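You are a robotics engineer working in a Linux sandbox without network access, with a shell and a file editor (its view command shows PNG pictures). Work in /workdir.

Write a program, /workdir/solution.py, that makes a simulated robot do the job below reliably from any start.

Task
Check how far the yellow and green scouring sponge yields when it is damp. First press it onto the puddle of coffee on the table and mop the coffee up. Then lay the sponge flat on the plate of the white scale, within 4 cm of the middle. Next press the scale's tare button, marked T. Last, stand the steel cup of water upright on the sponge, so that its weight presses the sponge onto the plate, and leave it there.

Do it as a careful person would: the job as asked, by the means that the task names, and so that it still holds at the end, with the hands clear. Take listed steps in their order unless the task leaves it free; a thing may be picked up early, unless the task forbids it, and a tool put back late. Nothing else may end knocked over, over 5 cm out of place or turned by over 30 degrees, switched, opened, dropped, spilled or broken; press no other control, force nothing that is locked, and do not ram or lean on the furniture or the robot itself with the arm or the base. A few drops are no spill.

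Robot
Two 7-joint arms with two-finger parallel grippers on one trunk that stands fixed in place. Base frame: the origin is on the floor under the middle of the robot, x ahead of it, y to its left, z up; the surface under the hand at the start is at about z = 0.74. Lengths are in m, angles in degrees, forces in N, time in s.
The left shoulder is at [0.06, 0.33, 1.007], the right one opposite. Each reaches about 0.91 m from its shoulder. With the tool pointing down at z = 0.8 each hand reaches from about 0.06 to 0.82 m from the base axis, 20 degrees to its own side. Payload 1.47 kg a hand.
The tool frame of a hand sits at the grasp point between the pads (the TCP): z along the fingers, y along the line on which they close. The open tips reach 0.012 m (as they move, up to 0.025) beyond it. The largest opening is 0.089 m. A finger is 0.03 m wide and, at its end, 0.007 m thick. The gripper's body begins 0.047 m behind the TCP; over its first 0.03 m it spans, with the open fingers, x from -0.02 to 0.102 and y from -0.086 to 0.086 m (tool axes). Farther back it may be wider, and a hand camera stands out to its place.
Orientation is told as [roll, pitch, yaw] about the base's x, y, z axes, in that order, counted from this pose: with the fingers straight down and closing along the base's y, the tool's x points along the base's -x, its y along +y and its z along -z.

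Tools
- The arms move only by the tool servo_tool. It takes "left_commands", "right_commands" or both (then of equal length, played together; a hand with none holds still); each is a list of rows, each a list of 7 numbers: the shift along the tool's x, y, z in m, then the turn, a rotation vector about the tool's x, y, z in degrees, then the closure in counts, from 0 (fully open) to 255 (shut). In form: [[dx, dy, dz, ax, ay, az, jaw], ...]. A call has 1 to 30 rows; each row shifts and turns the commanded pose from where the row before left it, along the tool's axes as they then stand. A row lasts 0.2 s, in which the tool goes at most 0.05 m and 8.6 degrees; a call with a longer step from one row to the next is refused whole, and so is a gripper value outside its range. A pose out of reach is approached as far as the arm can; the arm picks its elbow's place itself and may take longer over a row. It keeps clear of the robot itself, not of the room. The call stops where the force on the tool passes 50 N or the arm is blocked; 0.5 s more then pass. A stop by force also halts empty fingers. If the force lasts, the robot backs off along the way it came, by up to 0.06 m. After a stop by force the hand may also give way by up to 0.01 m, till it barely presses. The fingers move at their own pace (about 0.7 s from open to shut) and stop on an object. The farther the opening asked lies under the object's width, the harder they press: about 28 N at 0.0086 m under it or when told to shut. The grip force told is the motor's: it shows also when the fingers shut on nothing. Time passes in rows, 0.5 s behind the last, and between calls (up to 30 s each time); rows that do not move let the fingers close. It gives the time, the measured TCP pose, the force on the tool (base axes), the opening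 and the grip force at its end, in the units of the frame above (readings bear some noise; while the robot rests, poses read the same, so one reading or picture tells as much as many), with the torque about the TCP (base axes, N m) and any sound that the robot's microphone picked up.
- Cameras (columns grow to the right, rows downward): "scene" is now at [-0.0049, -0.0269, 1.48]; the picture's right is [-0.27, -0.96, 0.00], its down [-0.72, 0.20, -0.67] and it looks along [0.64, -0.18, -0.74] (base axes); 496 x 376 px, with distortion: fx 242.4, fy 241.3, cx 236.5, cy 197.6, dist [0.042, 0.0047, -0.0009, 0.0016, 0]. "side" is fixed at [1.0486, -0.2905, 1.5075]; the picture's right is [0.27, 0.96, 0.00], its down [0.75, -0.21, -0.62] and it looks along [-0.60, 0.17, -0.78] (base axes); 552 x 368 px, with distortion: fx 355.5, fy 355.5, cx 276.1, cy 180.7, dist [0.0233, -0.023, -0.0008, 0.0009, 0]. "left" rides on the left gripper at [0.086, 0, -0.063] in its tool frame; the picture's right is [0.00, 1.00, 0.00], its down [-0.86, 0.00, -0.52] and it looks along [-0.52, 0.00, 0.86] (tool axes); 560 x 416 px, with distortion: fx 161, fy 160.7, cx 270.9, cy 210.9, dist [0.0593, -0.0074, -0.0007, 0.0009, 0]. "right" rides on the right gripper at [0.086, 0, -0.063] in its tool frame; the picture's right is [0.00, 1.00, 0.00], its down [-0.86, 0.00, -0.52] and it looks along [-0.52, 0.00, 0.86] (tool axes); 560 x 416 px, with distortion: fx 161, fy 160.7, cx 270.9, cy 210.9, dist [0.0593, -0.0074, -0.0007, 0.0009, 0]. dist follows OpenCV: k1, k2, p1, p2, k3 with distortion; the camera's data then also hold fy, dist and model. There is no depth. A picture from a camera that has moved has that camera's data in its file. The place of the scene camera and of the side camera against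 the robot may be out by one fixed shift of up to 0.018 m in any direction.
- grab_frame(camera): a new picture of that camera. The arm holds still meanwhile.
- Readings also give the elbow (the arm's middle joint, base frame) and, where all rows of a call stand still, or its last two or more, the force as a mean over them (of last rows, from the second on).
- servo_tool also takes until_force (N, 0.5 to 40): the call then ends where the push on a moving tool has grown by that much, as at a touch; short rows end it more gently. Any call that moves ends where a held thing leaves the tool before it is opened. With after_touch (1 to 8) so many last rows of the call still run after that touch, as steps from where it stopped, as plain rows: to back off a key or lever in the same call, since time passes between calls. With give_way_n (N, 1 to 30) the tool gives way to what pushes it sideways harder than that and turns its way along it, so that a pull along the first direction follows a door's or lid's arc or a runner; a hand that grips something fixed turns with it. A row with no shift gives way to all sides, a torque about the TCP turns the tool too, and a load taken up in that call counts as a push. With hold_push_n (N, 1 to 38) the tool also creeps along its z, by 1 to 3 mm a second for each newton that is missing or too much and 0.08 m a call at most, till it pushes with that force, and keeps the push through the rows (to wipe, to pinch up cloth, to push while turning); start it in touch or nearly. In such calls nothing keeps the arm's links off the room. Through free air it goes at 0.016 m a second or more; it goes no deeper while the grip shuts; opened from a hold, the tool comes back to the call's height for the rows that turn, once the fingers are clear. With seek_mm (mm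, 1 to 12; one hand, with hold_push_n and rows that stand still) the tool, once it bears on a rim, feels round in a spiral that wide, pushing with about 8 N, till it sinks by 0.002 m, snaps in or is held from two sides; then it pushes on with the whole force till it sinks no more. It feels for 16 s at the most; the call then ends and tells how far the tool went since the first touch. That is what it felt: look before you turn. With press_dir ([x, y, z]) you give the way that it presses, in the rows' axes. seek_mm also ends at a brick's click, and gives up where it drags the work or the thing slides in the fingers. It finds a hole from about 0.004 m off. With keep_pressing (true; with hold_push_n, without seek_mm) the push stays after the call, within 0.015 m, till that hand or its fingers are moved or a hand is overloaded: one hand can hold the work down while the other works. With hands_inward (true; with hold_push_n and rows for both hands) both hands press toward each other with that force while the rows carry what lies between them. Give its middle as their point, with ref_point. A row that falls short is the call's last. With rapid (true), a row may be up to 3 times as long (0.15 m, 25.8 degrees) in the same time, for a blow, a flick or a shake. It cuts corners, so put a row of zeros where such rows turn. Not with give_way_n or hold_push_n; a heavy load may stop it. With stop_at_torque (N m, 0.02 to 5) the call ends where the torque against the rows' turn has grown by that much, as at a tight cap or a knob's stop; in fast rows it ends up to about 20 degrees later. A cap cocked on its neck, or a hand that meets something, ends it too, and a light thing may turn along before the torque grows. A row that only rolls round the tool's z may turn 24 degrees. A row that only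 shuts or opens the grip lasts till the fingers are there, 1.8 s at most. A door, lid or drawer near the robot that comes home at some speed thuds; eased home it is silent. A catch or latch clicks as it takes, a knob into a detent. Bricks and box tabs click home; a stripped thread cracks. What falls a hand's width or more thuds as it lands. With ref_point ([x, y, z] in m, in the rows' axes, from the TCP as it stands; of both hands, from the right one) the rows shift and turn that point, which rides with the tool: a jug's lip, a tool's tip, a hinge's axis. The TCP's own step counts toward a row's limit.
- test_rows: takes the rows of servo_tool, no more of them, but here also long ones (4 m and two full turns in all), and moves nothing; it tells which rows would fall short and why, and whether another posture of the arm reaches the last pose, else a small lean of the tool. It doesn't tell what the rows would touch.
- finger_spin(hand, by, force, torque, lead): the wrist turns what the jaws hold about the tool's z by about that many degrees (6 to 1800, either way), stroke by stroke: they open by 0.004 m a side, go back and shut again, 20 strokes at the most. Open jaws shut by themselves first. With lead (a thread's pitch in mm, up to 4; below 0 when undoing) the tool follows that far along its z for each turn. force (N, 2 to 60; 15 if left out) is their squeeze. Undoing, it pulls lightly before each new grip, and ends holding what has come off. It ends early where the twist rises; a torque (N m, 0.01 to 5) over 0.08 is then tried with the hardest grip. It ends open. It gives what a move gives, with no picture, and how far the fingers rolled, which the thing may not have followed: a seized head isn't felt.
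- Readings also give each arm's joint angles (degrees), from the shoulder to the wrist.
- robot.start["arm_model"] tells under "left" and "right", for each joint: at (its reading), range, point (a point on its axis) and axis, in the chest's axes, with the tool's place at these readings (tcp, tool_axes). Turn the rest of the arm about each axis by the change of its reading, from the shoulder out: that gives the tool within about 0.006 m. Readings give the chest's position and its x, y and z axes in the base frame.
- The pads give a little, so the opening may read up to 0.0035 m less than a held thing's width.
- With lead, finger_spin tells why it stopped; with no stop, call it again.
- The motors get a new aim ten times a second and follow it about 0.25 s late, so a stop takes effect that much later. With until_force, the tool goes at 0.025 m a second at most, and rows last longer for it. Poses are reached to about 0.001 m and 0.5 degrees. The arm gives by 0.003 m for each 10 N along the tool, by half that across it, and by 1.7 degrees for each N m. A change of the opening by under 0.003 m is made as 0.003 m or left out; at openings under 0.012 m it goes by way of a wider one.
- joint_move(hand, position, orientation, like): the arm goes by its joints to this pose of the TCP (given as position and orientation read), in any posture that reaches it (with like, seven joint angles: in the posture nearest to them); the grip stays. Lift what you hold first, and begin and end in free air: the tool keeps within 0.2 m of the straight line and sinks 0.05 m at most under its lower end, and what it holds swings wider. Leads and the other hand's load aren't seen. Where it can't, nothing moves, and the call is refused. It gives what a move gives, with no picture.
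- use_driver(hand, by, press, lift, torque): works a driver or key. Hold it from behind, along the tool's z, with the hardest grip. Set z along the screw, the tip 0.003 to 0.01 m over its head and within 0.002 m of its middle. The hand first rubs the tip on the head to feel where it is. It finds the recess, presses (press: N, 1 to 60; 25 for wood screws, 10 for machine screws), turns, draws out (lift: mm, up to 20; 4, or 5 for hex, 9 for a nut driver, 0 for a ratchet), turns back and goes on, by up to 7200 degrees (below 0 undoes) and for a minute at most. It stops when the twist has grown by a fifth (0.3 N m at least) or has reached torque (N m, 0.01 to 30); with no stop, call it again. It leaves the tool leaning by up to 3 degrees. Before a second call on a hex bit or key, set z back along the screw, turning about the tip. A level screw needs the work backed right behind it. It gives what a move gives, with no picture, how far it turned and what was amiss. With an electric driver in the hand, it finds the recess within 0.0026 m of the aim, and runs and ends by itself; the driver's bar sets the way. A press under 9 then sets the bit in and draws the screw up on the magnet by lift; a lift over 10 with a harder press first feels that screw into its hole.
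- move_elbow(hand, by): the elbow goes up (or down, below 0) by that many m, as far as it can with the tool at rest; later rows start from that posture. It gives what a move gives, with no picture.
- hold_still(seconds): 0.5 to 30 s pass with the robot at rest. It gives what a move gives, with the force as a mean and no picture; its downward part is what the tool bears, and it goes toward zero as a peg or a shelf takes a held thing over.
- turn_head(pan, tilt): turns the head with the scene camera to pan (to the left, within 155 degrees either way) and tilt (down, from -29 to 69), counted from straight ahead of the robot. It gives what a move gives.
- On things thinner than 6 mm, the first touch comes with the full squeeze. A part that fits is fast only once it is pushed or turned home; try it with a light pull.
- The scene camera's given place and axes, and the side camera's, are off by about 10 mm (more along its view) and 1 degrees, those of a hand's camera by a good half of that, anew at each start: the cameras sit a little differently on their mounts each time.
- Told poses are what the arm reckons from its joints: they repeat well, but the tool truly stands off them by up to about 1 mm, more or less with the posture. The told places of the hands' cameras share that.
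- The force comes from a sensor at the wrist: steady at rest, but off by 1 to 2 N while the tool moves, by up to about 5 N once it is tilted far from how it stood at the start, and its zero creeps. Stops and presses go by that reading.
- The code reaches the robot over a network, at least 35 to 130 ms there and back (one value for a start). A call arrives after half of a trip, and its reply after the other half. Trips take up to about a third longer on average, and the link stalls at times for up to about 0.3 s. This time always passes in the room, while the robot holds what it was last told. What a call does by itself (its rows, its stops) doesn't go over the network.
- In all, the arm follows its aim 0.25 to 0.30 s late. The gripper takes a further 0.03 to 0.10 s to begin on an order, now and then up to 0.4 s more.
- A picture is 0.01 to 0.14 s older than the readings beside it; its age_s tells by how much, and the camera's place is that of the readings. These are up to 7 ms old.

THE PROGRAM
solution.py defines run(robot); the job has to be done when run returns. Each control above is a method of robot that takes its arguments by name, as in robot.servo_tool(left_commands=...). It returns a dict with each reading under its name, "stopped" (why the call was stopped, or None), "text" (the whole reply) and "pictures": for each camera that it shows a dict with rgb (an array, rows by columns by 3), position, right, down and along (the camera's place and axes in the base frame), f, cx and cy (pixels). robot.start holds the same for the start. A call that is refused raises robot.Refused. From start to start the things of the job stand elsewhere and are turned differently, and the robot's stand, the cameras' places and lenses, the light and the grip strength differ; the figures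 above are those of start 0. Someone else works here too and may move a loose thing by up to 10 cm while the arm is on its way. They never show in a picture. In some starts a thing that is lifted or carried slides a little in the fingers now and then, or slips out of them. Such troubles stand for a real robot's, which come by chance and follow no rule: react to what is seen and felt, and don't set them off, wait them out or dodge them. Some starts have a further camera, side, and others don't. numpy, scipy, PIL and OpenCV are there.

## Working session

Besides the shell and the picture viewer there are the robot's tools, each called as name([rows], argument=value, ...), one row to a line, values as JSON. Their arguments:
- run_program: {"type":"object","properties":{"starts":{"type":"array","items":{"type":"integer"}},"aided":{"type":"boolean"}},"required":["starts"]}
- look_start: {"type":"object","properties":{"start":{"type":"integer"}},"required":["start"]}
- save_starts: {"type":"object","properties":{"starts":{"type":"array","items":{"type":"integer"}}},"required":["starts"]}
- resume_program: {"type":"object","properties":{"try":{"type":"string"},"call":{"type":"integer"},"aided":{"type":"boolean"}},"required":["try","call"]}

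Start 0 reads:
time: 0.0
left_position: [0.4435, 0.1321, 1.0526]
left_orientation: [0.0, 0.0, 0.0]
left_wrist_force: [0.0, 0.0, 0.0]
left_wrist_torque: [0.0, 0.0, 0.0]
left_width: 0.0889
left_gripper_force: 0.1
left_joint angles: [57.5, -10.5, -27.5, 112.8, -5.0, 76.6, -148.5]
left_elbow: [0.076, 0.3499, 1.3041]
right_position: [0.4551, -0.3589, 0.9912]
right_orientation: [0.0, 0.0, -0.1]
right_wrist_force: [0.0, 0.0, 0.0]
right_wrist_torque: [0.0, 0.0, 0.0]
right_width: 0.0889
right_gripper_force: 0.0
right_joint angles: [-55.7, -22.2, 45.6, 127.9, 16.8, 68.9, 161.5]
right_elbow: [0.0479, -0.2448, 1.292]
chest position: [-0.0002, -0.0, 1.0068]
chest axes: [[1.0, 0.0, 0.0], [0.0, 1.0, 0.0], [0.0, 0.0, 1.0]]
head pan, tilt: [-15.4, 48.2]
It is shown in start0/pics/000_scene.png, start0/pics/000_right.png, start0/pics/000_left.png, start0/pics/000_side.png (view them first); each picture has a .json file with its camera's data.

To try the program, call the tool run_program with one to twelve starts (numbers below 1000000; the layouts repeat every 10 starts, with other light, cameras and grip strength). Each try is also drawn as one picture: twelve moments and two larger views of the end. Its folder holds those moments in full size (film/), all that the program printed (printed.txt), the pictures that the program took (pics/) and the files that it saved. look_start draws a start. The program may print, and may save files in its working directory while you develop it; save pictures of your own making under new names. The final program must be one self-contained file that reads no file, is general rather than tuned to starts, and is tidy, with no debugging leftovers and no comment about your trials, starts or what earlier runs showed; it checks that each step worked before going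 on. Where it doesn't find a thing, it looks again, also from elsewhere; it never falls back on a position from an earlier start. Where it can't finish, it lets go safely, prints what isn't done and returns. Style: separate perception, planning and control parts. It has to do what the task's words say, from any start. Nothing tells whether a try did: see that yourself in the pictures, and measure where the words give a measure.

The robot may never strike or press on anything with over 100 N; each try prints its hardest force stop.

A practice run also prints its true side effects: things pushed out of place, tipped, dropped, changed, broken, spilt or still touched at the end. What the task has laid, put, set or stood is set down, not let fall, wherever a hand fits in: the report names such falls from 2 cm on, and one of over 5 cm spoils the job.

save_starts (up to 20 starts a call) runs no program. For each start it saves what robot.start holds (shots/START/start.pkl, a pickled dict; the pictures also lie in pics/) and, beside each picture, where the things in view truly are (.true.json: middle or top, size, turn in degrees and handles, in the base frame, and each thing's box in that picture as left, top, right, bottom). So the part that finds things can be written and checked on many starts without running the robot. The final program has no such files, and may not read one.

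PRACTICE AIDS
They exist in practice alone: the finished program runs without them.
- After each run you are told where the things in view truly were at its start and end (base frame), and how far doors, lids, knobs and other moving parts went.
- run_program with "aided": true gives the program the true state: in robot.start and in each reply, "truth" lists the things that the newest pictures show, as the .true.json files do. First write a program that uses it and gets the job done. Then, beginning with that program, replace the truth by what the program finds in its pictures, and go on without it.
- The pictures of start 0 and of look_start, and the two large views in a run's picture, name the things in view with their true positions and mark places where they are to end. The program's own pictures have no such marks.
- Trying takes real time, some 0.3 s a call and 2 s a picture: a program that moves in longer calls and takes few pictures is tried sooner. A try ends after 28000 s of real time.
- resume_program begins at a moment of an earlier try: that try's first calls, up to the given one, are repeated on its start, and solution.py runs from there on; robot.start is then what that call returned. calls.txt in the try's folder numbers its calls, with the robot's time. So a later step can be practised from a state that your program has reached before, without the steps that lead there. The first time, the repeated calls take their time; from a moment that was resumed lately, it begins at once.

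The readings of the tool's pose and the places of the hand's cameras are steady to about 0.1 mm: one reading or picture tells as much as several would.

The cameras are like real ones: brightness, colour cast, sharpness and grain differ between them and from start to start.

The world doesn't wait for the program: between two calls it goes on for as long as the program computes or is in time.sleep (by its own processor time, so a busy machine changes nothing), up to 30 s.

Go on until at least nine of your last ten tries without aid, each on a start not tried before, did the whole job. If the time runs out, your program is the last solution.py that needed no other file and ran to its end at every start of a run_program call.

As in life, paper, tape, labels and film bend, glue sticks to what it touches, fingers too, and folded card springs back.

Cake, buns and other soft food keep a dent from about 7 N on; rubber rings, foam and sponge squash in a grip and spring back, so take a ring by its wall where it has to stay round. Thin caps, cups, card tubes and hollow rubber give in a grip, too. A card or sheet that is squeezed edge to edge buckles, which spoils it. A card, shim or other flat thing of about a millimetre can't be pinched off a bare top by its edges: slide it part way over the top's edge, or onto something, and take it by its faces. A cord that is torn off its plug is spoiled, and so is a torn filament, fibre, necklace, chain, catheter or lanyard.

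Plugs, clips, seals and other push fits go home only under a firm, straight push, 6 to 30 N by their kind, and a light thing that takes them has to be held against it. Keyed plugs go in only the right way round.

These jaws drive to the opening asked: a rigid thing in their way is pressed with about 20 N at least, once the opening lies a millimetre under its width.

```bash
cd /workdir; ls -laR . | head -50; cat start0/pics/*.json; nproc; free -g; python3 -c "import cv2, numpy, scipy; print(cv2.__version__, numpy.__version__, scipy.__version__)"; pip list 2>/dev/null
```

```text
.:
total 16
drwxr-xr-x  4 agent agent 4096 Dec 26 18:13 .
drwxr-xr-x 22 root  root  4096 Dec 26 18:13 ..
drwxr-xr-x  2 agent agent 4096 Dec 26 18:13 pics
drwxr-xr-x  3 agent agent 4096 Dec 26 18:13 start0

./pics:
total 8
drwxr-xr-x 2 agent agent 4096 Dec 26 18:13 .
drwxr-xr-x 4 agent agent 4096 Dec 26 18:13 ..

./start0:
total 12
drwxr-xr-x 3 agent agent 4096 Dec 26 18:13 .
drwxr-xr-x 4 agent agent 4096 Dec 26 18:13 ..
drwxr-xr-x 2 agent agent 4096 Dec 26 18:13 pics

./start0/pics:
total 1300
drwxr-xr-x 2 agent agent   4096 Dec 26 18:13 .
drwxr-xr-x 3 agent agent   4096 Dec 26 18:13 ..
-rw-r--r-- 1 agent agent    276 Jan  1  1970 000_left.json
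-rw-r--r-- 1 agent agent 374449 Jan  1  1970 000_left.png
-rw-r--r-- 1 agent agent    276 Jan  1  1970 000_right.json
-rw-r--r-- 1 agent agent 309242 Jan  1  1970 000_right.png
-rw-r--r-- 1 agent agent    273 Jan  1  1970 000_scene.json
-rw-r--r-- 1 agent agent 258364 Jan  1  1970 000_scene.png
-rw-r--r-- 1 agent agent    276 Jan  1  1970 000_side.json
-rw-r--r-- 1 agent agent 353777 Jan  1  1970 000_side.png
{"position": [0.3572, 0.1315, 1.1159], "right": [0.0009, 1.0, -0.0009], "down": [0.8567, -0.0003, 0.5158], "along": [0.5158, -0.0013, -0.8567], "f": 161.0, "cx": 270.9, "cy": 210.9, "fy": 160.7, "dist": [0.0593, -0.0074, -0.0007, 0.0009, 0], "model": "radial", "age_s": 0.016}{"position": [0.3695, -0.3583, 1.0531], "right": [0.0018, 1.0, -0.0009], "down": [0.8568, -0.001, 0.5157], "along": [0.5157, -0.0018, -0.8568], "f": 161.0, "cx": 270.9, "cy": 210.9, "fy": 160.7, "dist": [0.0593, -0.0074, -0.0007, 0.0009, 0], "model": "radial", "age_s": 0.019}{"position": [-0.0049, -0.0269, 1.48], "right": [-0.2663, -0.9639, 0.0], "down": [-0.7181, 0.1984, -0.6671], "along": [0.643, -0.1777, -0.745], "f": 242.4, "cx": 236.5, "cy": 197.6, "fy": 241.3, "dist": [0.042, 0.0047, -0.0009, 0.0016, 0], "model": "radial", "age_s": 0.02}{"position": [1.0486, -0.2905, 1.5075], "right": [0.2706, 0.9627, 0.0], "down": [0.7522, -0.2114, -0.6242], "along": [-0.6009, 0.1689, -0.7813], "f": 355.5, "cx": 276.1, "cy": 180.7, "fy": 355.5, "dist": [0.0233, -0.023, -0.0008, 0.0009, 0], "model": "radial", "age_s": 0.095}2
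               total        used        free      shared  buff/cache   available
Mem:               3           0           3           0           0           3
Swap:              0           0           0
4.12.0 2.3.5 1.16.1
```

View /workdir/start0/pics/000_scene.png

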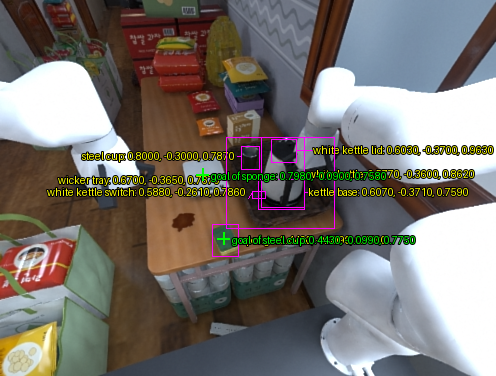

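View /workdir/start0/pics/000_right.png

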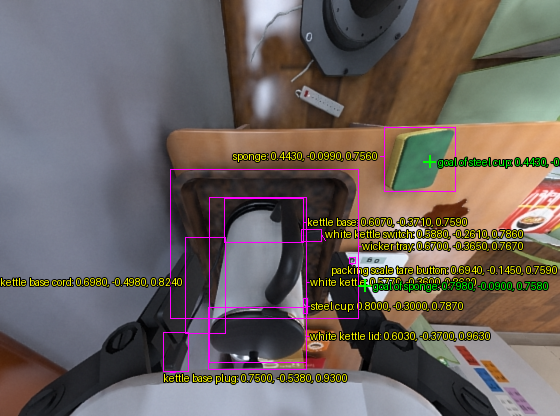

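View /workdir/start0/pics/000_left.png

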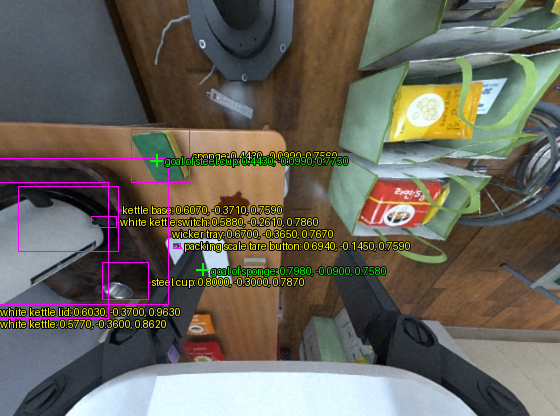

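View /workdir/start0/pics/000_side.png

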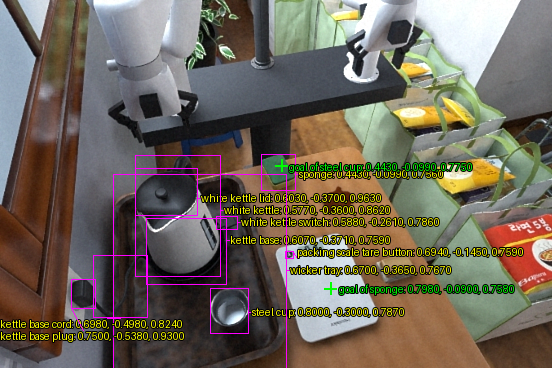

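save_starts(starts=[0,1,2,3,4,5,6,7,8,9,10,11,12,13,14,15,16,17,18,19])

```text
shots/0: start.pkl, pics/000_scene.true.json, pics/000_right.true.json, pics/000_left.true.json, pics/000_side.true.json
shots/1: start.pkl, pics/000_scene.true.json, pics/000_right.true.json, pics/000_left.true.json, pics/000_side.true.json
shots/2: start.pkl, pics/000_scene.true.json, pics/000_right.true.json, pics/000_left.true.json, pics/000_side.true.json
shots/3: start.pkl, pics/000_scene.true.json, pics/000_right.true.json, pics/000_left.true.json, pics/000_side.true.json
shots/4: start.pkl, pics/000_scene.true.json, pics/000_right.true.json, pics/000_left.true.json, pics/000_side.true.json
shots/5: start.pkl, pics/000_scene.true.json, pics/000_right.true.json, pics/000_left.true.json, pics/000_side.true.json
shots/6: start.pkl, pics/000_scene.true.json, pics/000_right.true.json, pics/000_left.true.json, pics/000_side.true.json
shots/7: start.pkl, pics/000_scene.true.json, pics/000_right.true.json, pics/000_left.true.json, pics/000_side.true.json
shots/8: start.pkl, pics/000_scene.true.json, pics/000_right.true.json, pics/000_left.true.json, pics/000_side.true.json
shots/9: start.pkl, pics/000_scene.true.json, pics/000_right.true.json, pics/000_left.true.json, pics/000_side.true.json
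shots/10: start.pkl, pics/000_scene.true.json, pics/000_right.true.json, pics/000_left.true.json, pics/000_side.true.json
shots/11: start.pkl, pics/000_scene.true.json, pics/000_right.true.json, pics/000_left.true.json, pics/000_side.true.json
shots/12: start.pkl, pics/000_scene.true.json, pics/000_right.true.json, pics/000_left.true.json, pics/000_side.true.json
shots/13: start.pkl, pics/000_scene.true.json, pics/000_right.true.json, pics/000_left.true.json, pics/000_side.true.json
shots/14: start.pkl, pics/000_scene.true.json, pics/000_right.true.json, pics/000_left.true.json, pics/000_side.true.json
shots/15: start.pkl, pics/000_scene.true.json, pics/000_right.true.json, pics/000_left.true.json, pics/000_side.true.json
shots/16: start.pkl, pics/000_scene.true.json, pics/000_right.true.json, pics/000_left.true.json, pics/000_side.true.json
shots/17: start.pkl, pics/000_scene.true.json, pics/000_right.true.json, pics/000_left.true.json, pics/000_side.true.json
shots/18: start.pkl, pics/000_scene.true.json, pics/000_right.true.json, pics/000_left.true.json, pics/000_side.true.json
shots/19: start.pkl, pics/000_scene.true.json, pics/000_right.true.json, pics/000_left.true.json, pics/000_side.true.json
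```

```bash
cd /workdir; ls shots/0 shots/0/pics; cat shots/0/pics/000_scene.true.json; echo; cat shots/0/pics/000_side.true.json; python3 -c "
import pickle
d=pickle.load(open('shots/0/start.pkl','rb'))
for k,v in d.items():
    if k=='pictures':
        for c,p in v.items(): print(c,{a:(b.shape if hasattr(b,'shape') else b) for a,b in p.items()})
    else: print(k,':',v)
"
```

```text
shots/0:
pics
start.pkl

shots/0/pics:
000_left.json
000_left.png
000_left.true.json
000_right.json
000_right.png
000_right.true.json
000_scene.json
000_scene.png
000_scene.true.json
000_side.json
000_side.png
000_side.true.json
{"time_s": 0.0, "things": [{"name": "sponge", "centre": [0.443, -0.099, 0.756], "corners": [[0.491, -0.123, 0.769], [0.483, -0.063, 0.757], [0.395, -0.075, 0.743], [0.403, -0.135, 0.757]], "top_z": 0.772, "box": [212, 224, 238, 256]}, {"name": "packing scale pan", "top": [0.798, -0.09, 0.758], "size": [0.146, 0.14], "yaw": -90.0}, {"name": "packing scale tare button", "centre": [0.694, -0.145, 0.759], "handles": [[0.694, -0.145, 0.761]], "moves": "slides", "axis": [0.0, 0.0, -1.0], "now": -0.0, "shut_open": [0.0, 0.002]}, {"name": "steel cup", "centre": [0.8, -0.3, 0.787], "size": [0.074, 0.072, 0.078], "yaw": -90.0, "tilt": 0, "foot_top_z": [0.748, 0.826], "box": [241, 146, 259, 169]}, {"name": "white kettle lid", "centre": [0.603, -0.37, 0.963], "handles": [[0.619, -0.376, 0.986]], "moves": "turns", "axis": [-0.34, -0.94, 0.0], "pivot": [0.549, -0.35, 0.963], "now": -0.0, "shut_open": [0.0, 82.0], "box": [271, 139, 296, 162]}, {"name": "white kettle", "centre": [0.577, -0.36, 0.862], "size": [0.219, 0.156, 0.196], "yaw": 160.0, "tilt": 0, "foot_top_z": [0.764, 0.96], "handles": [[0.489, -0.328, 0.877]], "box": [261, 137, 304, 207]}, {"name": "white kettle switch",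 "centre": [0.588, -0.261, 0.786], "handles": [[0.587, -0.256, 0.79]], "moves": "turns", "axis": [-0.99, -0.17, 0.0], "pivot": [0.594, -0.3, 0.786], "now": 0.0, "shut_open": [0.0, 14.0], "box": [252, 191, 265, 198]}, {"name": "kettle base", "centre": [0.607, -0.371, 0.759], "size": [0.179, 0.179, 0.023], "yaw": 160.0, "tilt": 0, "foot_top_z": [0.748, 0.771], "box": [258, 179, 304, 209]}, {"name": "wicker tray", "centre": [0.67, -0.365, 0.767], "size": [0.31, 0.44, 0.055], "yaw": -90.0, "tilt": 0, "foot_top_z": [0.74, 0.795], "box": [226, 137, 334, 228]}, {"name": "kettle base cord", "centre": [0.698, -0.498, 0.824], "corners": [[0.755, -0.521, 0.83], [0.615, -0.464, 0.763], [0.615, -0.464, 0.763], [0.75, -0.527, 0.872]], "top_z": 0.9}, {"name": "kettle base plug", "centre": [0.75, -0.538, 0.93], "size": [0.036, 0.04, 0.043], "yaw": -180.0, "tilt": 90, "foot_top_z": [0.91, 0.95]}]}
{"time_s": 0.0, "things": [{"name": "sponge", "centre": [0.443, -0.099, 0.756], "corners": [[0.491, -0.123, 0.769], [0.483, -0.063, 0.757], [0.395, -0.075, 0.743], [0.403, -0.135, 0.757]], "top_z": 0.772, "box": [261, 154, 295, 190]}, {"name": "packing scale pan", "top": [0.798, -0.09, 0.758], "size": [0.146, 0.14], "yaw": -90.0}, {"name": "packing scale tare button", "centre": [0.694, -0.145, 0.759], "handles": [[0.694, -0.145, 0.761]], "moves": "slides", "axis": [0.0, 0.0, -1.0], "now": -0.0, "shut_open": [0.0, 0.002], "box": [285, 251, 293, 258]}, {"name": "steel cup", "centre": [0.8, -0.3, 0.787], "size": [0.074, 0.072, 0.078], "yaw": -90.0, "tilt": 0, "foot_top_z": [0.748, 0.826], "box": [210, 288, 248, 333]}, {"name": "white kettle lid", "centre": [0.603, -0.37, 0.963], "handles": [[0.619, -0.376, 0.986]], "moves": "turns", "axis": [-0.34, -0.94, 0.0], "pivot": [0.549, -0.35, 0.963], "now":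 -0.0, "shut_open": [0.0, 82.0], "box": [135, 168, 197, 215]}, {"name": "white kettle", "centre": [0.577, -0.36, 0.862], "size": [0.219, 0.156, 0.196], "yaw": 160.0, "tilt": 0, "foot_top_z": [0.764, 0.96], "handles": [[0.489, -0.328, 0.877]], "box": [135, 155, 220, 276]}, {"name": "white kettle switch", "centre": [0.588, -0.261, 0.786], "handles": [[0.587, -0.256, 0.79]], "moves": "turns", "axis": [-0.99, -0.17, 0.0], "pivot": [0.594, -0.3, 0.786], "now": 0.0, "shut_open": [0.0, 14.0], "box": [216, 216, 237, 229]}, {"name": "kettle base", "centre": [0.607, -0.371, 0.759], "size": [0.179, 0.179, 0.023], "yaw": 160.0, "tilt": 0, "foot_top_z": [0.748, 0.771], "box": [146, 218, 226, 284]}, {"name": "wicker tray", "centre": [0.67, -0.365, 0.767], "size": [0.31, 0.44, 0.055], "yaw": -90.0, "tilt": 0, "foot_top_z": [0.74, 0.795], "box": [113, 174, 286, 370]}, {"name": "kettle base cord", "centre": [0.698, -0.498, 0.824], "corners": [[0.755, -0.521, 0.83], [0.615, -0.464, 0.763], [0.615, -0.464, 0.763], [0.75, -0.527, 0.872]], "top_z": 0.9, "box": [93, 255, 147, 317]}, {"name": "kettle base plug", "centre": [0.75, -0.538, 0.93], "size": [0.036, 0.04, 0.043], "yaw": -180.0, "tilt": 90, "foot_top_z": [0.91, 0.95], "box": [71, 279, 95, 308]}]}stopped : None
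text : time: 0.0
left_position: [0.4435, 0.1321, 1.0526]
left_orientation: [0.0, 0.0, 0.0]
left_wrist_force: [0.0, 0.0, 0.0]
left_wrist_torque: [0.0, 0.0, 0.0]
left_width: 0.0889
left_gripper_force: 0.1
left_joint angles: [57.5, -10.5, -27.5, 112.8, -5.0, 76.6, -148.5]
left_elbow: [0.076, 0.3499, 1.3041]
right_position: [0.4551, -0.3589, 0.9912]
right_orientation: [0.0, 0.0, -0.1]
right_wrist_force: [0.0, 0.0, 0.0]
right_wrist_torque: [0.0, 0.0, 0.0]
right_width: 0.0889
right_gripper_force: 0.0
right_joint angles: [-55.7, -22.2, 45.6, 127.9, 16.8, 68.9, 161.5]
right_elbow: [0.0479, -0.2448, 1.292]
chest position: [-0.0002, -0.0, 1.0068]
chest axes: [[1.0, 0.0, 0.0], [0.0, 1.0, 0.0], [0.0, 0.0, 1.0]]
head pan, tilt: [-15.4, 48.2]
time : 0.0
left_position : [0.4435, 0.1321, 1.0526]
left_orientation : [0.0, 0.0, 0.0]
left_wrist_force : [0.0, 0.0, 0.0]
left_wrist_torque : [0.0, 0.0, 0.0]
left_width : 0.0889
left_gripper_force : 0.1
left_joint angles : [57.5, -10.5, -27.5, 112.8, -5.0, 76.6, -148.5]
left_elbow : [0.076, 0.3499, 1.3041]
right_position : [0.4551, -0.3589, 0.9912]
right_orientation : [0.0, 0.0, -0.1]
right_wrist_force : [0.0, 0.0, 0.0]
right_wrist_torque : [0.0, 0.0, 0.0]
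right_width : 0.0889
right_gripper_force : 0.0
right_joint angles : [-55.7, -22.2, 45.6, 127.9, 16.8, 68.9, 161.5]
right_elbow : [0.0479, -0.2448, 1.292]
chest position : [-0.0002, -0.0, 1.0068]
chest axes : [[1.0, 0.0, 0.0], [0.0, 1.0, 0.0], [0.0, 0.0, 1.0]]
head pan, tilt : [-15.4, 48.2]
scene {'position': (3,), 'right': (3,), 'down': (3,), 'along': (3,), 'f': 242.4, 'cx': 236.5, 'cy': 197.6, 'fy': 241.3, 'dist': (5,), 'model': 'radial', 'age_s': 0.02, 'rgb': (376, 496, 3)}
right {'position': (3,), 'right': (3,), 'down': (3,), 'along': (3,), 'f': 161.0, 'cx': 270.9, 'cy': 210.9, 'fy': 160.7, 'dist': (5,), 'model': 'radial', 'age_s': 0.019, 'rgb': (416, 560, 3)}
left {'position': (3,), 'right': (3,), 'down': (3,), 'along': (3,), 'f': 161.0, 'cx': 270.9, 'cy': 210.9, 'fy': 160.7, 'dist': (5,), 'model': 'radial', 'age_s': 0.016, 'rgb': (416, 560, 3)}
side {'position': (3,), 'right': (3,), 'down': (3,), 'along': (3,), 'f': 355.5, 'cx': 276.1, 'cy': 180.7, 'fy': 355.5, 'dist': (5,), 'model': 'radial', 'age_s': 0.095, 'rgb': (368, 552, 3)}
arm_model : {'left': {'at': [57.45, -10.54, -27.47, 112.82, -4.97, 76.63, -148.46], 'range': [[-175.0, 175.0], [-116.0, 118.0], [-175.0, 175.0], [-3.0, 181.0], [-175.0, 175.0], [-95.0, 178.0], [-175.0, 175.0]], 'point': [[0.06, 0.33, 0.0], [0.06, 0.33, 0.0], [0.0312, 0.3752, 0.2881], [0.0762, 0.3496, 0.2966], [0.3789, 0.1717, 0.2924], [0.3789, 0.1717, 0.2924], [0.4437, 0.132, 0.1953]], 'axis': [[0.0, 0.0, -1.0], [0.843, 0.538, 0.0], [0.0984, -0.1542, -0.9831], [0.5039, 0.8596, -0.0844], [-0.8291, 0.5088, 0.2316], [0.523, 0.8523, -0.0001], [0.0004, -0.0001, 1.0]], 'slides': [False, False, False, False, False, False, False], 'tcp': [0.4436, 0.132, 0.0455], 'tool_axes': [[-1.0, -0.0001, 0.0004], [-0.0001, 1.0, 0.0001], [-0.0004, 0.0001, -1.0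]]}, 'right': {'at': [-55.73, -22.21, 45.56, 127.93, 16.82, 68.9, 161.46], 'range': [[-175.0, 175.0], [-116.0, 118.0], [-175.0, 175.0], [-3.0, 181.0], [-175.0, 175.0], [-95.0, 178.0], [-175.0, 175.0]], 'point': [[0.06, -0.33, 0.0], [0.06, -0.33, 0.0], [-0.0024, -0.2385, 0.2713], [0.0478, -0.2455, 0.2852], [0.3831, -0.3346, 0.2309], [0.3831, -0.3346, 0.2309], [0.4551, -0.3589, 0.1339]], 'axis': [[0.0, 0.0, 1.0], [0.8264, 0.563, 0.0], [-0.2129, 0.3124, 0.9258], [0.2064, 0.9405, -0.2699], [0.8841, -0.2975, -0.3604], [0.3189, 0.9478, 0.0], [-0.0004, 0.0002, -1.0]], 'slides': [False, False, False, False, False, False, False], 'tcp': [0.455, -0.3588, -0.0159], 'tool_axes': [[-1.0, 0.001, 0.0004], [0.001, 1.0, 0.0002], [-0.0004, 0.0002, -1.0]]}}
```

```bash
cd /workdir; mkdir -p dev; cat > dev/summ.py <<'E'
import pickle, json, glob, sys
import numpy as np, cv2
for s in range(20):
    d=pickle.load(open(f'shots/{s}/start.pkl','rb'))
    T={}
    for f in glob.glob(f'shots/{s}/pics/*.true.json'):
        for t in json.load(open(f))['things']: T[t['name']]=t
    print('START',s,list(d['pictures']),'L',d['left_position'],'R',d['right_position'],d['head pan, tilt'],d['chest position'])
    if s<10:
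      for n,t in T.items():
        print('   ',n,{k:v for k,v in t.items() if k not in('name','box','moves','axis','pivot','shut_open','now')})
E
python3 dev/summ.py
```

```text
START 0 ['scene', 'right', 'left', 'side'] L [0.4435, 0.1321, 1.0526] R [0.4551, -0.3589, 0.9912] [-15.4, 48.2] [-0.0002, -0.0, 1.0068]
    sponge {'centre': [0.443, -0.099, 0.756], 'corners': [[0.491, -0.123, 0.769], [0.483, -0.063, 0.757], [0.395, -0.075, 0.743], [0.403, -0.135, 0.757]], 'top_z': 0.772}
    packing scale pan {'top': [0.798, -0.09, 0.758], 'size': [0.146, 0.14], 'yaw': -90.0}
    packing scale tare button {'centre': [0.694, -0.145, 0.759], 'handles': [[0.694, -0.145, 0.761]]}
    steel cup {'centre': [0.8, -0.3, 0.787], 'size': [0.074, 0.072, 0.078], 'yaw': -90.0, 'tilt': 0, 'foot_top_z': [0.748, 0.826]}
    white kettle lid {'centre': [0.603, -0.37, 0.963], 'handles': [[0.619, -0.376, 0.986]]}
    white kettle {'centre': [0.577, -0.36, 0.862], 'size': [0.219, 0.156, 0.196], 'yaw': 160.0, 'tilt': 0, 'foot_top_z': [0.764, 0.96], 'handles': [[0.489, -0.328, 0.877]]}
    white kettle switch {'centre': [0.588, -0.261, 0.786], 'handles': [[0.587, -0.256, 0.79]]}
    kettle base {'centre': [0.607, -0.371, 0.759], 'size': [0.179, 0.179, 0.023], 'yaw': 160.0, 'tilt': 0, 'foot_top_z': [0.748, 0.771]}
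    wicker tray {'centre': [0.67, -0.365, 0.767], 'size': [0.31, 0.44, 0.055], 'yaw': -90.0, 'tilt': 0, 'foot_top_z': [0.74, 0.795]}
    kettle base cord {'centre': [0.698, -0.498, 0.824], 'corners': [[0.755, -0.521, 0.83], [0.615, -0.464, 0.763], [0.615, -0.464, 0.763], [0.75, -0.527, 0.872]], 'top_z': 0.9}
    kettle base plug {'centre': [0.75, -0.538, 0.93], 'size': [0.036, 0.04, 0.043], 'yaw': -180.0, 'tilt': 90, 'foot_top_z': [0.91, 0.95]}
START 1 ['scene', 'right', 'left', 'side'] L [0.3883, 0.0497, 1.0662] R [0.3227, -0.2213, 0.9671] [-15.2, 46.1] [-0.0, 0.0001, 1.007]
    sponge {'centre': [0.6, -0.117, 0.756], 'corners': [[0.652, -0.13, 0.743], [0.592, -0.064, 0.743], [0.548, -0.104, 0.743], [0.608, -0.17, 0.757]], 'top_z': 0.772}
    packing scale pan {'top': [0.798, -0.09, 0.758], 'size': [0.146, 0.14], 'yaw': -90.0}
    packing scale tare button {'centre': [0.694, -0.145, 0.759], 'handles': [[0.694, -0.145, 0.761]]}
    steel cup {'centre': [0.8, -0.3, 0.787], 'size': [0.074, 0.072, 0.078], 'yaw': -90.0, 'tilt': 0, 'foot_top_z': [0.748, 0.826]}
    white kettle lid {'centre': [0.603, -0.371, 0.963], 'handles': [[0.619, -0.376, 0.986]]}
    white kettle switch {'centre': [0.588, -0.262, 0.786], 'handles': [[0.587, -0.257, 0.79]]}
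    white kettle {'centre': [0.577, -0.361, 0.862], 'size': [0.219, 0.156, 0.196], 'yaw': 160.0, 'tilt': 0, 'foot_top_z': [0.764, 0.96], 'handles': [[0.489, -0.329, 0.877]]}
    kettle base {'centre': [0.607, -0.371, 0.759], 'size': [0.179, 0.179, 0.023], 'yaw': 160.0, 'tilt': 0, 'foot_top_z': [0.748, 0.771]}
    wicker tray {'centre': [0.67, -0.365, 0.767], 'size': [0.31, 0.44, 0.055], 'yaw': -90.0, 'tilt': 0, 'foot_top_z': [0.74, 0.795]}
START 2 ['scene', 'right', 'left', 'side'] L [0.4584, 0.0652, 1.0187] R [0.4374, -0.306, 1.0556] [1.7, 53.5] [-0.0, -0.0001, 1.0071]
    sponge {'centre': [0.429, -0.076, 0.756], 'corners': [[0.467, -0.114, 0.743], [0.449, -0.026, 0.769], [0.391, -0.038, 0.743], [0.409, -0.126, 0.743]], 'top_z': 0.772}
    packing scale pan {'top': [0.798, -0.09, 0.758], 'size': [0.146, 0.14], 'yaw': -90.0}
    packing scale tare button {'centre': [0.694, -0.145, 0.759], 'handles': [[0.694, -0.145, 0.761]]}
    steel cup {'centre': [0.8, -0.3, 0.787], 'size': [0.074, 0.072, 0.078], 'yaw': -90.0, 'tilt': 0, 'foot_top_z': [0.748, 0.826]}
    white kettle lid {'centre': [0.603, -0.371, 0.963], 'handles': [[0.619, -0.376, 0.986]]}
    white kettle {'centre': [0.577, -0.361, 0.862], 'size': [0.219, 0.156, 0.196], 'yaw': 160.0, 'tilt': 0, 'foot_top_z': [0.764, 0.96], 'handles': [[0.489, -0.329, 0.877]]}
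    white kettle switch {'centre': [0.588, -0.262, 0.786], 'handles': [[0.587, -0.257, 0.79]]}
    kettle base {'centre': [0.607, -0.371, 0.759], 'size': [0.179, 0.179, 0.023], 'yaw': 160.0, 'tilt': 0, 'foot_top_z': [0.748, 0.771]}
    wicker tray {'centre': [0.67, -0.365, 0.767], 'size': [0.31, 0.44, 0.055], 'yaw': -90.0, 'tilt': 0, 'foot_top_z': [0.74, 0.795]}
    kettle base cord {'centre': [0.698, -0.499, 0.824], 'corners': [[0.755, -0.522, 0.83], [0.615, -0.464, 0.763], [0.615, -0.464, 0.763], [0.75, -0.527, 0.872]], 'top_z': 0.9}
    kettle base plug {'centre': [0.75, -0.538, 0.93], 'size': [0.036, 0.04, 0.043], 'yaw': 180.0, 'tilt': 90, 'foot_top_z': [0.91, 0.95]}
    polishing pad {'centre': [0.79, 0.08, 0.757], 'size': [0.07, 0.05, 0.034], 'yaw': -90.0, 'tilt': 0, 'foot_top_z': [0.74, 0.774]}
    packing scale {'centre': [0.78, -0.09, 0.749], 'size': [0.17, 0.22, 0.018], 'yaw': -90.0, 'tilt': 0, 'foot_top_z': [0.74, 0.758]}
START 3 ['scene', 'right', 'left', 'side'] L [0.4413, 0.1388, 1.0094] R [0.4086, -0.218, 1.0604] [4.2, 45.8] [0.0, 0.0001, 1.0068]
    sponge {'centre': [0.437, 0.005, 0.756], 'corners': [[0.469, 0.048, 0.743], [0.409, 0.051, 0.743], [0.405, -0.038, 0.769], [0.465, -0.041, 0.743]], 'top_z': 0.772}
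    packing scale pan {'top': [0.798, -0.09, 0.758], 'size': [0.146, 0.14], 'yaw': -90.0}
    packing scale tare button {'centre': [0.694, -0.145, 0.759], 'handles': [[0.694, -0.145, 0.761]]}
    steel cup {'centre': [0.8, -0.3, 0.787], 'size': [0.074, 0.072, 0.078], 'yaw': -90.0, 'tilt': 0, 'foot_top_z': [0.748, 0.826]}
    white kettle lid {'centre': [0.603, -0.37, 0.963], 'handles': [[0.619, -0.376, 0.986]]}
    white kettle {'centre': [0.577, -0.36, 0.862], 'size': [0.219, 0.156, 0.196], 'yaw': 160.0, 'tilt': 0, 'foot_top_z': [0.764, 0.96], 'handles': [[0.489, -0.328, 0.877]]}
    white kettle switch {'centre': [0.588, -0.261, 0.786], 'handles': [[0.587, -0.256, 0.79]]}
    kettle base {'centre': [0.607, -0.371, 0.759], 'size': [0.179, 0.179, 0.023], 'yaw': 160.0, 'tilt': 0, 'foot_top_z': [0.748, 0.771]}
    wicker tray {'centre': [0.67, -0.365, 0.767], 'size': [0.31, 0.44, 0.055], 'yaw': -90.0, 'tilt': 0, 'foot_top_z': [0.74, 0.795]}
    polishing pad {'centre': [0.79, 0.08, 0.757], 'size': [0.07, 0.05, 0.034], 'yaw': -90.0, 'tilt': 0, 'foot_top_z': [0.74, 0.774]}
START 4 ['scene', 'right', 'left', 'side'] L [0.4528, 0.0957, 1.0224] R [0.491, -0.3657, 0.9785] [-25.8, 50.4] [0.0001, 0.0, 1.0069]
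    sponge {'centre': [0.577, -0.147, 0.756], 'corners': [[0.613, -0.106, 0.769], [0.553, -0.099, 0.757], [0.541, -0.188, 0.743], [0.601, -0.195, 0.757]], 'top_z': 0.772}
    packing scale pan {'top': [0.798, -0.09, 0.758], 'size': [0.146, 0.14], 'yaw': -90.0}
    packing scale tare button {'centre': [0.694, -0.145, 0.759], 'handles': [[0.694, -0.145, 0.761]]}
    steel cup {'centre': [0.8, -0.3, 0.787], 'size': [0.074, 0.072, 0.078], 'yaw': -90.0, 'tilt': 0, 'foot_top_z': [0.748, 0.826]}
    white kettle lid {'centre': [0.603, -0.37, 0.963], 'handles': [[0.619, -0.376, 0.986]]}
    white kettle {'centre': [0.577, -0.36, 0.862], 'size': [0.219, 0.156, 0.196], 'yaw': 160.0, 'tilt': 0, 'foot_top_z': [0.764, 0.96], 'handles': [[0.489, -0.328, 0.877]]}
    white kettle switch {'centre': [0.588, -0.261, 0.786], 'handles': [[0.587, -0.256, 0.79]]}
    kettle base {'centre': [0.607, -0.371, 0.759], 'size': [0.179, 0.179, 0.023], 'yaw': 160.0, 'tilt': 0, 'foot_top_z': [0.748, 0.771]}
    wicker tray {'centre': [0.67, -0.365, 0.767], 'size': [0.31, 0.44, 0.055], 'yaw': -90.0, 'tilt': 0, 'foot_top_z': [0.74, 0.795]}
    kettle base cord {'centre': [0.698, -0.498, 0.824], 'corners': [[0.755, -0.521, 0.83], [0.615, -0.464, 0.763], [0.615, -0.464, 0.763], [0.75, -0.527, 0.872]], 'top_z': 0.9}
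    kettle base plug {'centre': [0.75, -0.538, 0.93], 'size': [0.036, 0.04, 0.043], 'yaw': -180.0, 'tilt': 90, 'foot_top_z': [0.91, 0.95]}
    polishing pad {'centre': [0.79, 0.08, 0.757], 'size': [0.07, 0.05, 0.034], 'yaw': -90.0, 'tilt': 0, 'foot_top_z': [0.74, 0.774]}
START 5 ['scene', 'right', 'left', 'side'] L [0.4543, 0.0885, 1.0459] R [0.4828, -0.4442, 1.0021] [-7.3, 51.1] [0.0001, -0.0, 1.0069]
    sponge {'centre': [0.538, -0.182, 0.756], 'corners': [[0.576, -0.144, 0.743], [0.517, -0.133, 0.743], [0.5, -0.22, 0.757], [0.559, -0.232, 0.743]], 'top_z': 0.772}
    packing scale pan {'top': [0.798, -0.14, 0.758], 'size': [0.146, 0.14], 'yaw': -90.0}
    packing scale tare button {'centre': [0.694, -0.195, 0.759], 'handles': [[0.694, -0.195, 0.761]]}
    steel cup {'centre': [0.8, -0.35, 0.787], 'size': [0.074, 0.072, 0.078], 'yaw': -90.0, 'tilt': 0, 'foot_top_z': [0.748, 0.826]}
    white kettle lid {'centre': [0.603, -0.421, 0.963], 'handles': [[0.619, -0.426, 0.986]]}
    white kettle {'centre': [0.577, -0.411, 0.862], 'size': [0.219, 0.156, 0.196], 'yaw': 160.0, 'tilt': 0, 'foot_top_z': [0.764, 0.96], 'handles': [[0.489, -0.379, 0.877]]}
    white kettle switch {'centre': [0.588, -0.312, 0.786], 'handles': [[0.587, -0.307, 0.79]]}
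    kettle base {'centre': [0.607, -0.421, 0.759], 'size': [0.179, 0.179, 0.023], 'yaw': 160.0, 'tilt': 0, 'foot_top_z': [0.748, 0.771]}
    kettle base cord {'centre': [0.698, -0.549, 0.824], 'corners': [[0.755, -0.572, 0.83], [0.615, -0.514, 0.763], [0.615, -0.514, 0.763], [0.75, -0.577, 0.872]], 'top_z': 0.9}
    kettle base plug {'centre': [0.75, -0.588, 0.93], 'size': [0.036, 0.04, 0.043], 'yaw': 180.0, 'tilt': 90, 'foot_top_z': [0.91, 0.95]}
    wicker tray {'centre': [0.67, -0.415, 0.767], 'size': [0.31, 0.44, 0.055], 'yaw': -90.0, 'tilt': 0, 'foot_top_z': [0.74, 0.795]}
    polishing pad {'centre': [0.79, 0.03, 0.757], 'size': [0.07, 0.05, 0.034], 'yaw': -90.0, 'tilt': 0, 'foot_top_z': [0.74, 0.774]}
START 6 ['scene', 'right', 'left', 'side'] L [0.4403, 0.141, 0.9854] R [0.4248, -0.2713, 1.0417] [-10.8, 49.7] [-0.0002, 0.0001, 1.0069]
    sponge {'centre': [0.557, -0.128, 0.756], 'corners': [[0.605, -0.153, 0.743], [0.562, -0.074, 0.743], [0.509, -0.103, 0.757], [0.552, -0.182, 0.769]], 'top_z': 0.772}
    packing scale pan {'top': [0.848, -0.09, 0.758], 'size': [0.146, 0.14], 'yaw': -90.0}
    packing scale tare button {'centre': [0.744, -0.145, 0.759], 'handles': [[0.744, -0.145, 0.761]]}
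    steel cup {'centre': [0.85, -0.3, 0.787], 'size': [0.074, 0.072, 0.078], 'yaw': -90.0, 'tilt': 0, 'foot_top_z': [0.748, 0.826]}
    white kettle lid {'centre': [0.653, -0.371, 0.963], 'handles': [[0.669, -0.376, 0.986]]}
    white kettle {'centre': [0.627, -0.361, 0.862], 'size': [0.219, 0.156, 0.196], 'yaw': 160.0, 'tilt': 0, 'foot_top_z': [0.764, 0.96], 'handles': [[0.539, -0.329, 0.877]]}
    white kettle switch {'centre': [0.638, -0.262, 0.786], 'handles': [[0.637, -0.257, 0.79]]}
    kettle base {'centre': [0.657, -0.371, 0.759], 'size': [0.179, 0.179, 0.023], 'yaw': 160.0, 'tilt': 0, 'foot_top_z': [0.748, 0.771]}
    wicker tray {'centre': [0.72, -0.365, 0.767], 'size': [0.31, 0.44, 0.055], 'yaw': -90.0, 'tilt': 0, 'foot_top_z': [0.74, 0.795]}
START 7 ['scene', 'right', 'left', 'side'] L [0.4606, 0.6556, 0.9968] R [0.4032, -0.2273, 1.0515] [-5.0, 54.3] [0.0002, 0.0, 1.0071]
    sponge {'centre': [0.748, 0.098, 0.756], 'corners': [[0.793, 0.068, 0.769], [0.793, 0.128, 0.743], [0.703, 0.128, 0.743], [0.703, 0.068, 0.743]], 'top_z': 0.772}
    packing scale pan {'top': [0.848, -0.09, 0.758], 'size': [0.146, 0.14], 'yaw': -90.0}
    packing scale tare button {'centre': [0.744, -0.145, 0.759], 'handles': [[0.744, -0.145, 0.761]]}
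    steel cup {'centre': [0.85, -0.3, 0.787], 'size': [0.074, 0.072, 0.078], 'yaw': -90.0, 'tilt': 0, 'foot_top_z': [0.748, 0.826]}
    white kettle lid {'centre': [0.653, -0.371, 0.963], 'handles': [[0.669, -0.376, 0.986]]}
    white kettle {'centre': [0.627, -0.361, 0.862], 'size': [0.219, 0.156, 0.196], 'yaw': 160.0, 'tilt': 0, 'foot_top_z': [0.764, 0.96], 'handles': [[0.539, -0.329, 0.877]]}
    white kettle switch {'centre': [0.638, -0.262, 0.786], 'handles': [[0.637, -0.257, 0.79]]}
    kettle base {'centre': [0.657, -0.371, 0.759], 'size': [0.179, 0.179, 0.023], 'yaw': 160.0, 'tilt': 0, 'foot_top_z': [0.748, 0.771]}
START 8 ['scene', 'right', 'left', 'side'] L [0.3771, 0.1056, 1.0657] R [0.4016, -0.2306, 1.0485] [-7.6, 42.1] [0.0, 0.0001, 1.0071]
    sponge {'centre': [0.443, -0.077, 0.756], 'corners': [[0.486, -0.11, 0.743], [0.457, -0.025, 0.757], [0.4, -0.044, 0.743], [0.429, -0.129, 0.743]], 'top_z': 0.772}
    packing scale pan {'top': [0.798, -0.09, 0.758], 'size': [0.146, 0.14], 'yaw': -90.0}
    packing scale tare button {'centre': [0.694, -0.145, 0.759], 'handles': [[0.694, -0.145, 0.761]]}
    steel cup {'centre': [0.8, -0.3, 0.787], 'size': [0.074, 0.072, 0.078], 'yaw': -90.0, 'tilt': 0, 'foot_top_z': [0.748, 0.826]}
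    white kettle lid {'centre': [0.603, -0.371, 0.963], 'handles': [[0.619, -0.376, 0.986]]}
    white kettle {'centre': [0.577, -0.361, 0.862], 'size': [0.219, 0.156, 0.196], 'yaw': 160.0, 'tilt': 0, 'foot_top_z': [0.764, 0.96], 'handles': [[0.489, -0.329, 0.877]]}
    white kettle switch {'centre': [0.588, -0.262, 0.786], 'handles': [[0.587, -0.257, 0.79]]}
    kettle base {'centre': [0.607, -0.371, 0.759], 'size': [0.179, 0.179, 0.023], 'yaw': 160.0, 'tilt': 0, 'foot_top_z': [0.748, 0.771]}
    wicker tray {'centre': [0.67, -0.365, 0.767], 'size': [0.31, 0.44, 0.055], 'yaw': -90.0, 'tilt': 0, 'foot_top_z': [0.74, 0.795]}
START 9 ['scene', 'right', 'left', 'side'] L [0.4353, 0.157, 1.0528] R [0.454, -0.2902, 0.985] [-3.7, 55.1] [-0.0, 0.0001, 1.0072]
    sponge {'centre': [0.429, 0.018, 0.756], 'corners': [[0.482, 0.03, 0.769], [0.438, 0.071, 0.757], [0.376, 0.006, 0.769], [0.42, -0.035, 0.757]], 'top_z': 0.772}
    packing scale pan {'top': [0.798, -0.09, 0.758], 'size': [0.146, 0.14], 'yaw': -90.0}
    packing scale tare button {'centre': [0.694, -0.145, 0.759], 'handles': [[0.694, -0.145, 0.761]]}
    steel cup {'centre': [0.8, -0.3, 0.787], 'size': [0.074, 0.072, 0.078], 'yaw': -90.0, 'tilt': 0, 'foot_top_z': [0.748, 0.826]}
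    white kettle lid {'centre': [0.603, -0.371, 0.963], 'handles': [[0.619, -0.376, 0.986]]}
    white kettle {'centre': [0.577, -0.361, 0.862], 'size': [0.219, 0.156, 0.196], 'yaw': 160.0, 'tilt': 0, 'foot_top_z': [0.764, 0.96], 'handles': [[0.489, -0.329, 0.877]]}
    white kettle switch {'centre': [0.588, -0.262, 0.786], 'handles': [[0.587, -0.257, 0.79]]}
    kettle base {'centre': [0.607, -0.371, 0.759], 'size': [0.179, 0.179, 0.023], 'yaw': 160.0, 'tilt': 0, 'foot_top_z': [0.748, 0.771]}
    wicker tray {'centre': [0.67, -0.365, 0.767], 'size': [0.31, 0.44, 0.055], 'yaw': -90.0, 'tilt': 0, 'foot_top_z': [0.74, 0.795]}
    kettle base cord {'centre': [0.698, -0.499, 0.824], 'corners': [[0.755, -0.522, 0.83], [0.615, -0.464, 0.763], [0.615, -0.464, 0.763], [0.75, -0.527, 0.872]], 'top_z': 0.9}
    kettle base plug {'centre': [0.75, -0.538, 0.93], 'size': [0.036, 0.04, 0.043], 'yaw': 180.0, 'tilt': 90, 'foot_top_z': [0.91, 0.95]}
    packing scale {'centre': [0.78, -0.09, 0.749], 'size': [0.17, 0.22, 0.018], 'yaw': -90.0, 'tilt': 0, 'foot_top_z': [0.74, 0.758]}
START 10 ['scene', 'right', 'left', 'side'] L [0.4547, 0.0872, 0.9996] R [0.3946, -0.2417, 1.0526] [-6.4, 42.7] [-0.0001, 0.0, 1.007]
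START 11 ['scene', 'right', 'left', 'side'] L [0.4462, 0.1226, 0.9945] R [0.4095, -0.3101, 1.0563] [-1.0, 36.1] [0.0002, -0.0, 1.0072]
START 12 ['scene', 'right', 'left', 'side'] L [0.4422, 0.1358, 0.9969] R [0.408, -0.2911, 1.04] [-6.6, 58.8] [-0.0002, 0.0, 1.0072]
START 13 ['scene', 'right', 'left', 'side'] L [0.5232, 0.1436, 0.9588] R [0.3776, -0.2673, 1.0645] [-2.0, 54.3] [-0.0001, -0.0001, 1.007]
START 14 ['scene', 'right', 'left', 'side'] L [0.4482, 0.1155, 1.0581] R [0.4365, -0.3069, 1.0549] [-0.1, 36.0] [0.0, -0.0002, 1.0072]
START 15 ['scene', 'right', 'left', 'side'] L [0.3837, 0.0789, 1.0587] R [0.3798, -0.2644, 1.0662] [-19.8, 46.3] [-0.0, -0.0, 1.0071]
START 16 ['scene', 'right', 'left', 'side'] L [0.4495, 0.1094, 1.0551] R [0.4895, -0.2902, 0.9922] [1.4, 46.9] [-0.0003, 0.0, 1.0069]
START 17 ['scene', 'right', 'left', 'side'] L [0.4224, 0.1907, 1.0287] R [0.4907, -0.2758, 1.0004] [-8.3, 45.6] [0.0001, -0.0001, 1.0071]
START 18 ['scene', 'right', 'left', 'side'] L [0.4412, 0.1398, 1.0531] R [0.4351, -0.3388, 1.0563] [7.6, 61.7] [-0.0, 0.0001, 1.0071]
START 19 ['scene', 'right', 'left', 'side'] L [0.5233, 0.1022, 0.9839] R [0.42, -0.194, 1.0162] [-25.8, 44.5] [-0.0002, -0.0001, 1.007]
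```

```bash
cd /workdir; cat > dev/mont.py <<'E'
import pickle, sys
import numpy as np, cv2
def mont(ims,cols,w,h):
    rows=(len(ims)+cols-1)//cols
    M=np.zeros((rows*h,cols*w,3),np.uint8)
    for i,im in enumerate(ims):
        if im is None: continue
        s=min(w/im.shape[1],h/im.shape[0])
        im=cv2.resize(im,None,fx=s,fy=s,interpolation=cv2.INTER_CUBIC if s>1 else cv2.INTER_AREA)[:h,:w]
        M[i//cols*h:i//cols*h+im.shape[0],i%cols*w:i%cols*w+im.shape[1]]=im
    return M
if __name__=='__main__':
  for s in range(10):
    d=pickle.load(open(f'shots/{s}/start.pkl','rb'))
    ims=[d['pictures'][c]['rgb'][...,::-1] if c in d['pictures'] else None for c in('scene','side','left','right')]
    cv2.imwrite(f'dev/s{s}.png',mont(ims,2,840,624))
E
python3 dev/mont.py
```

```text
(no output)
```

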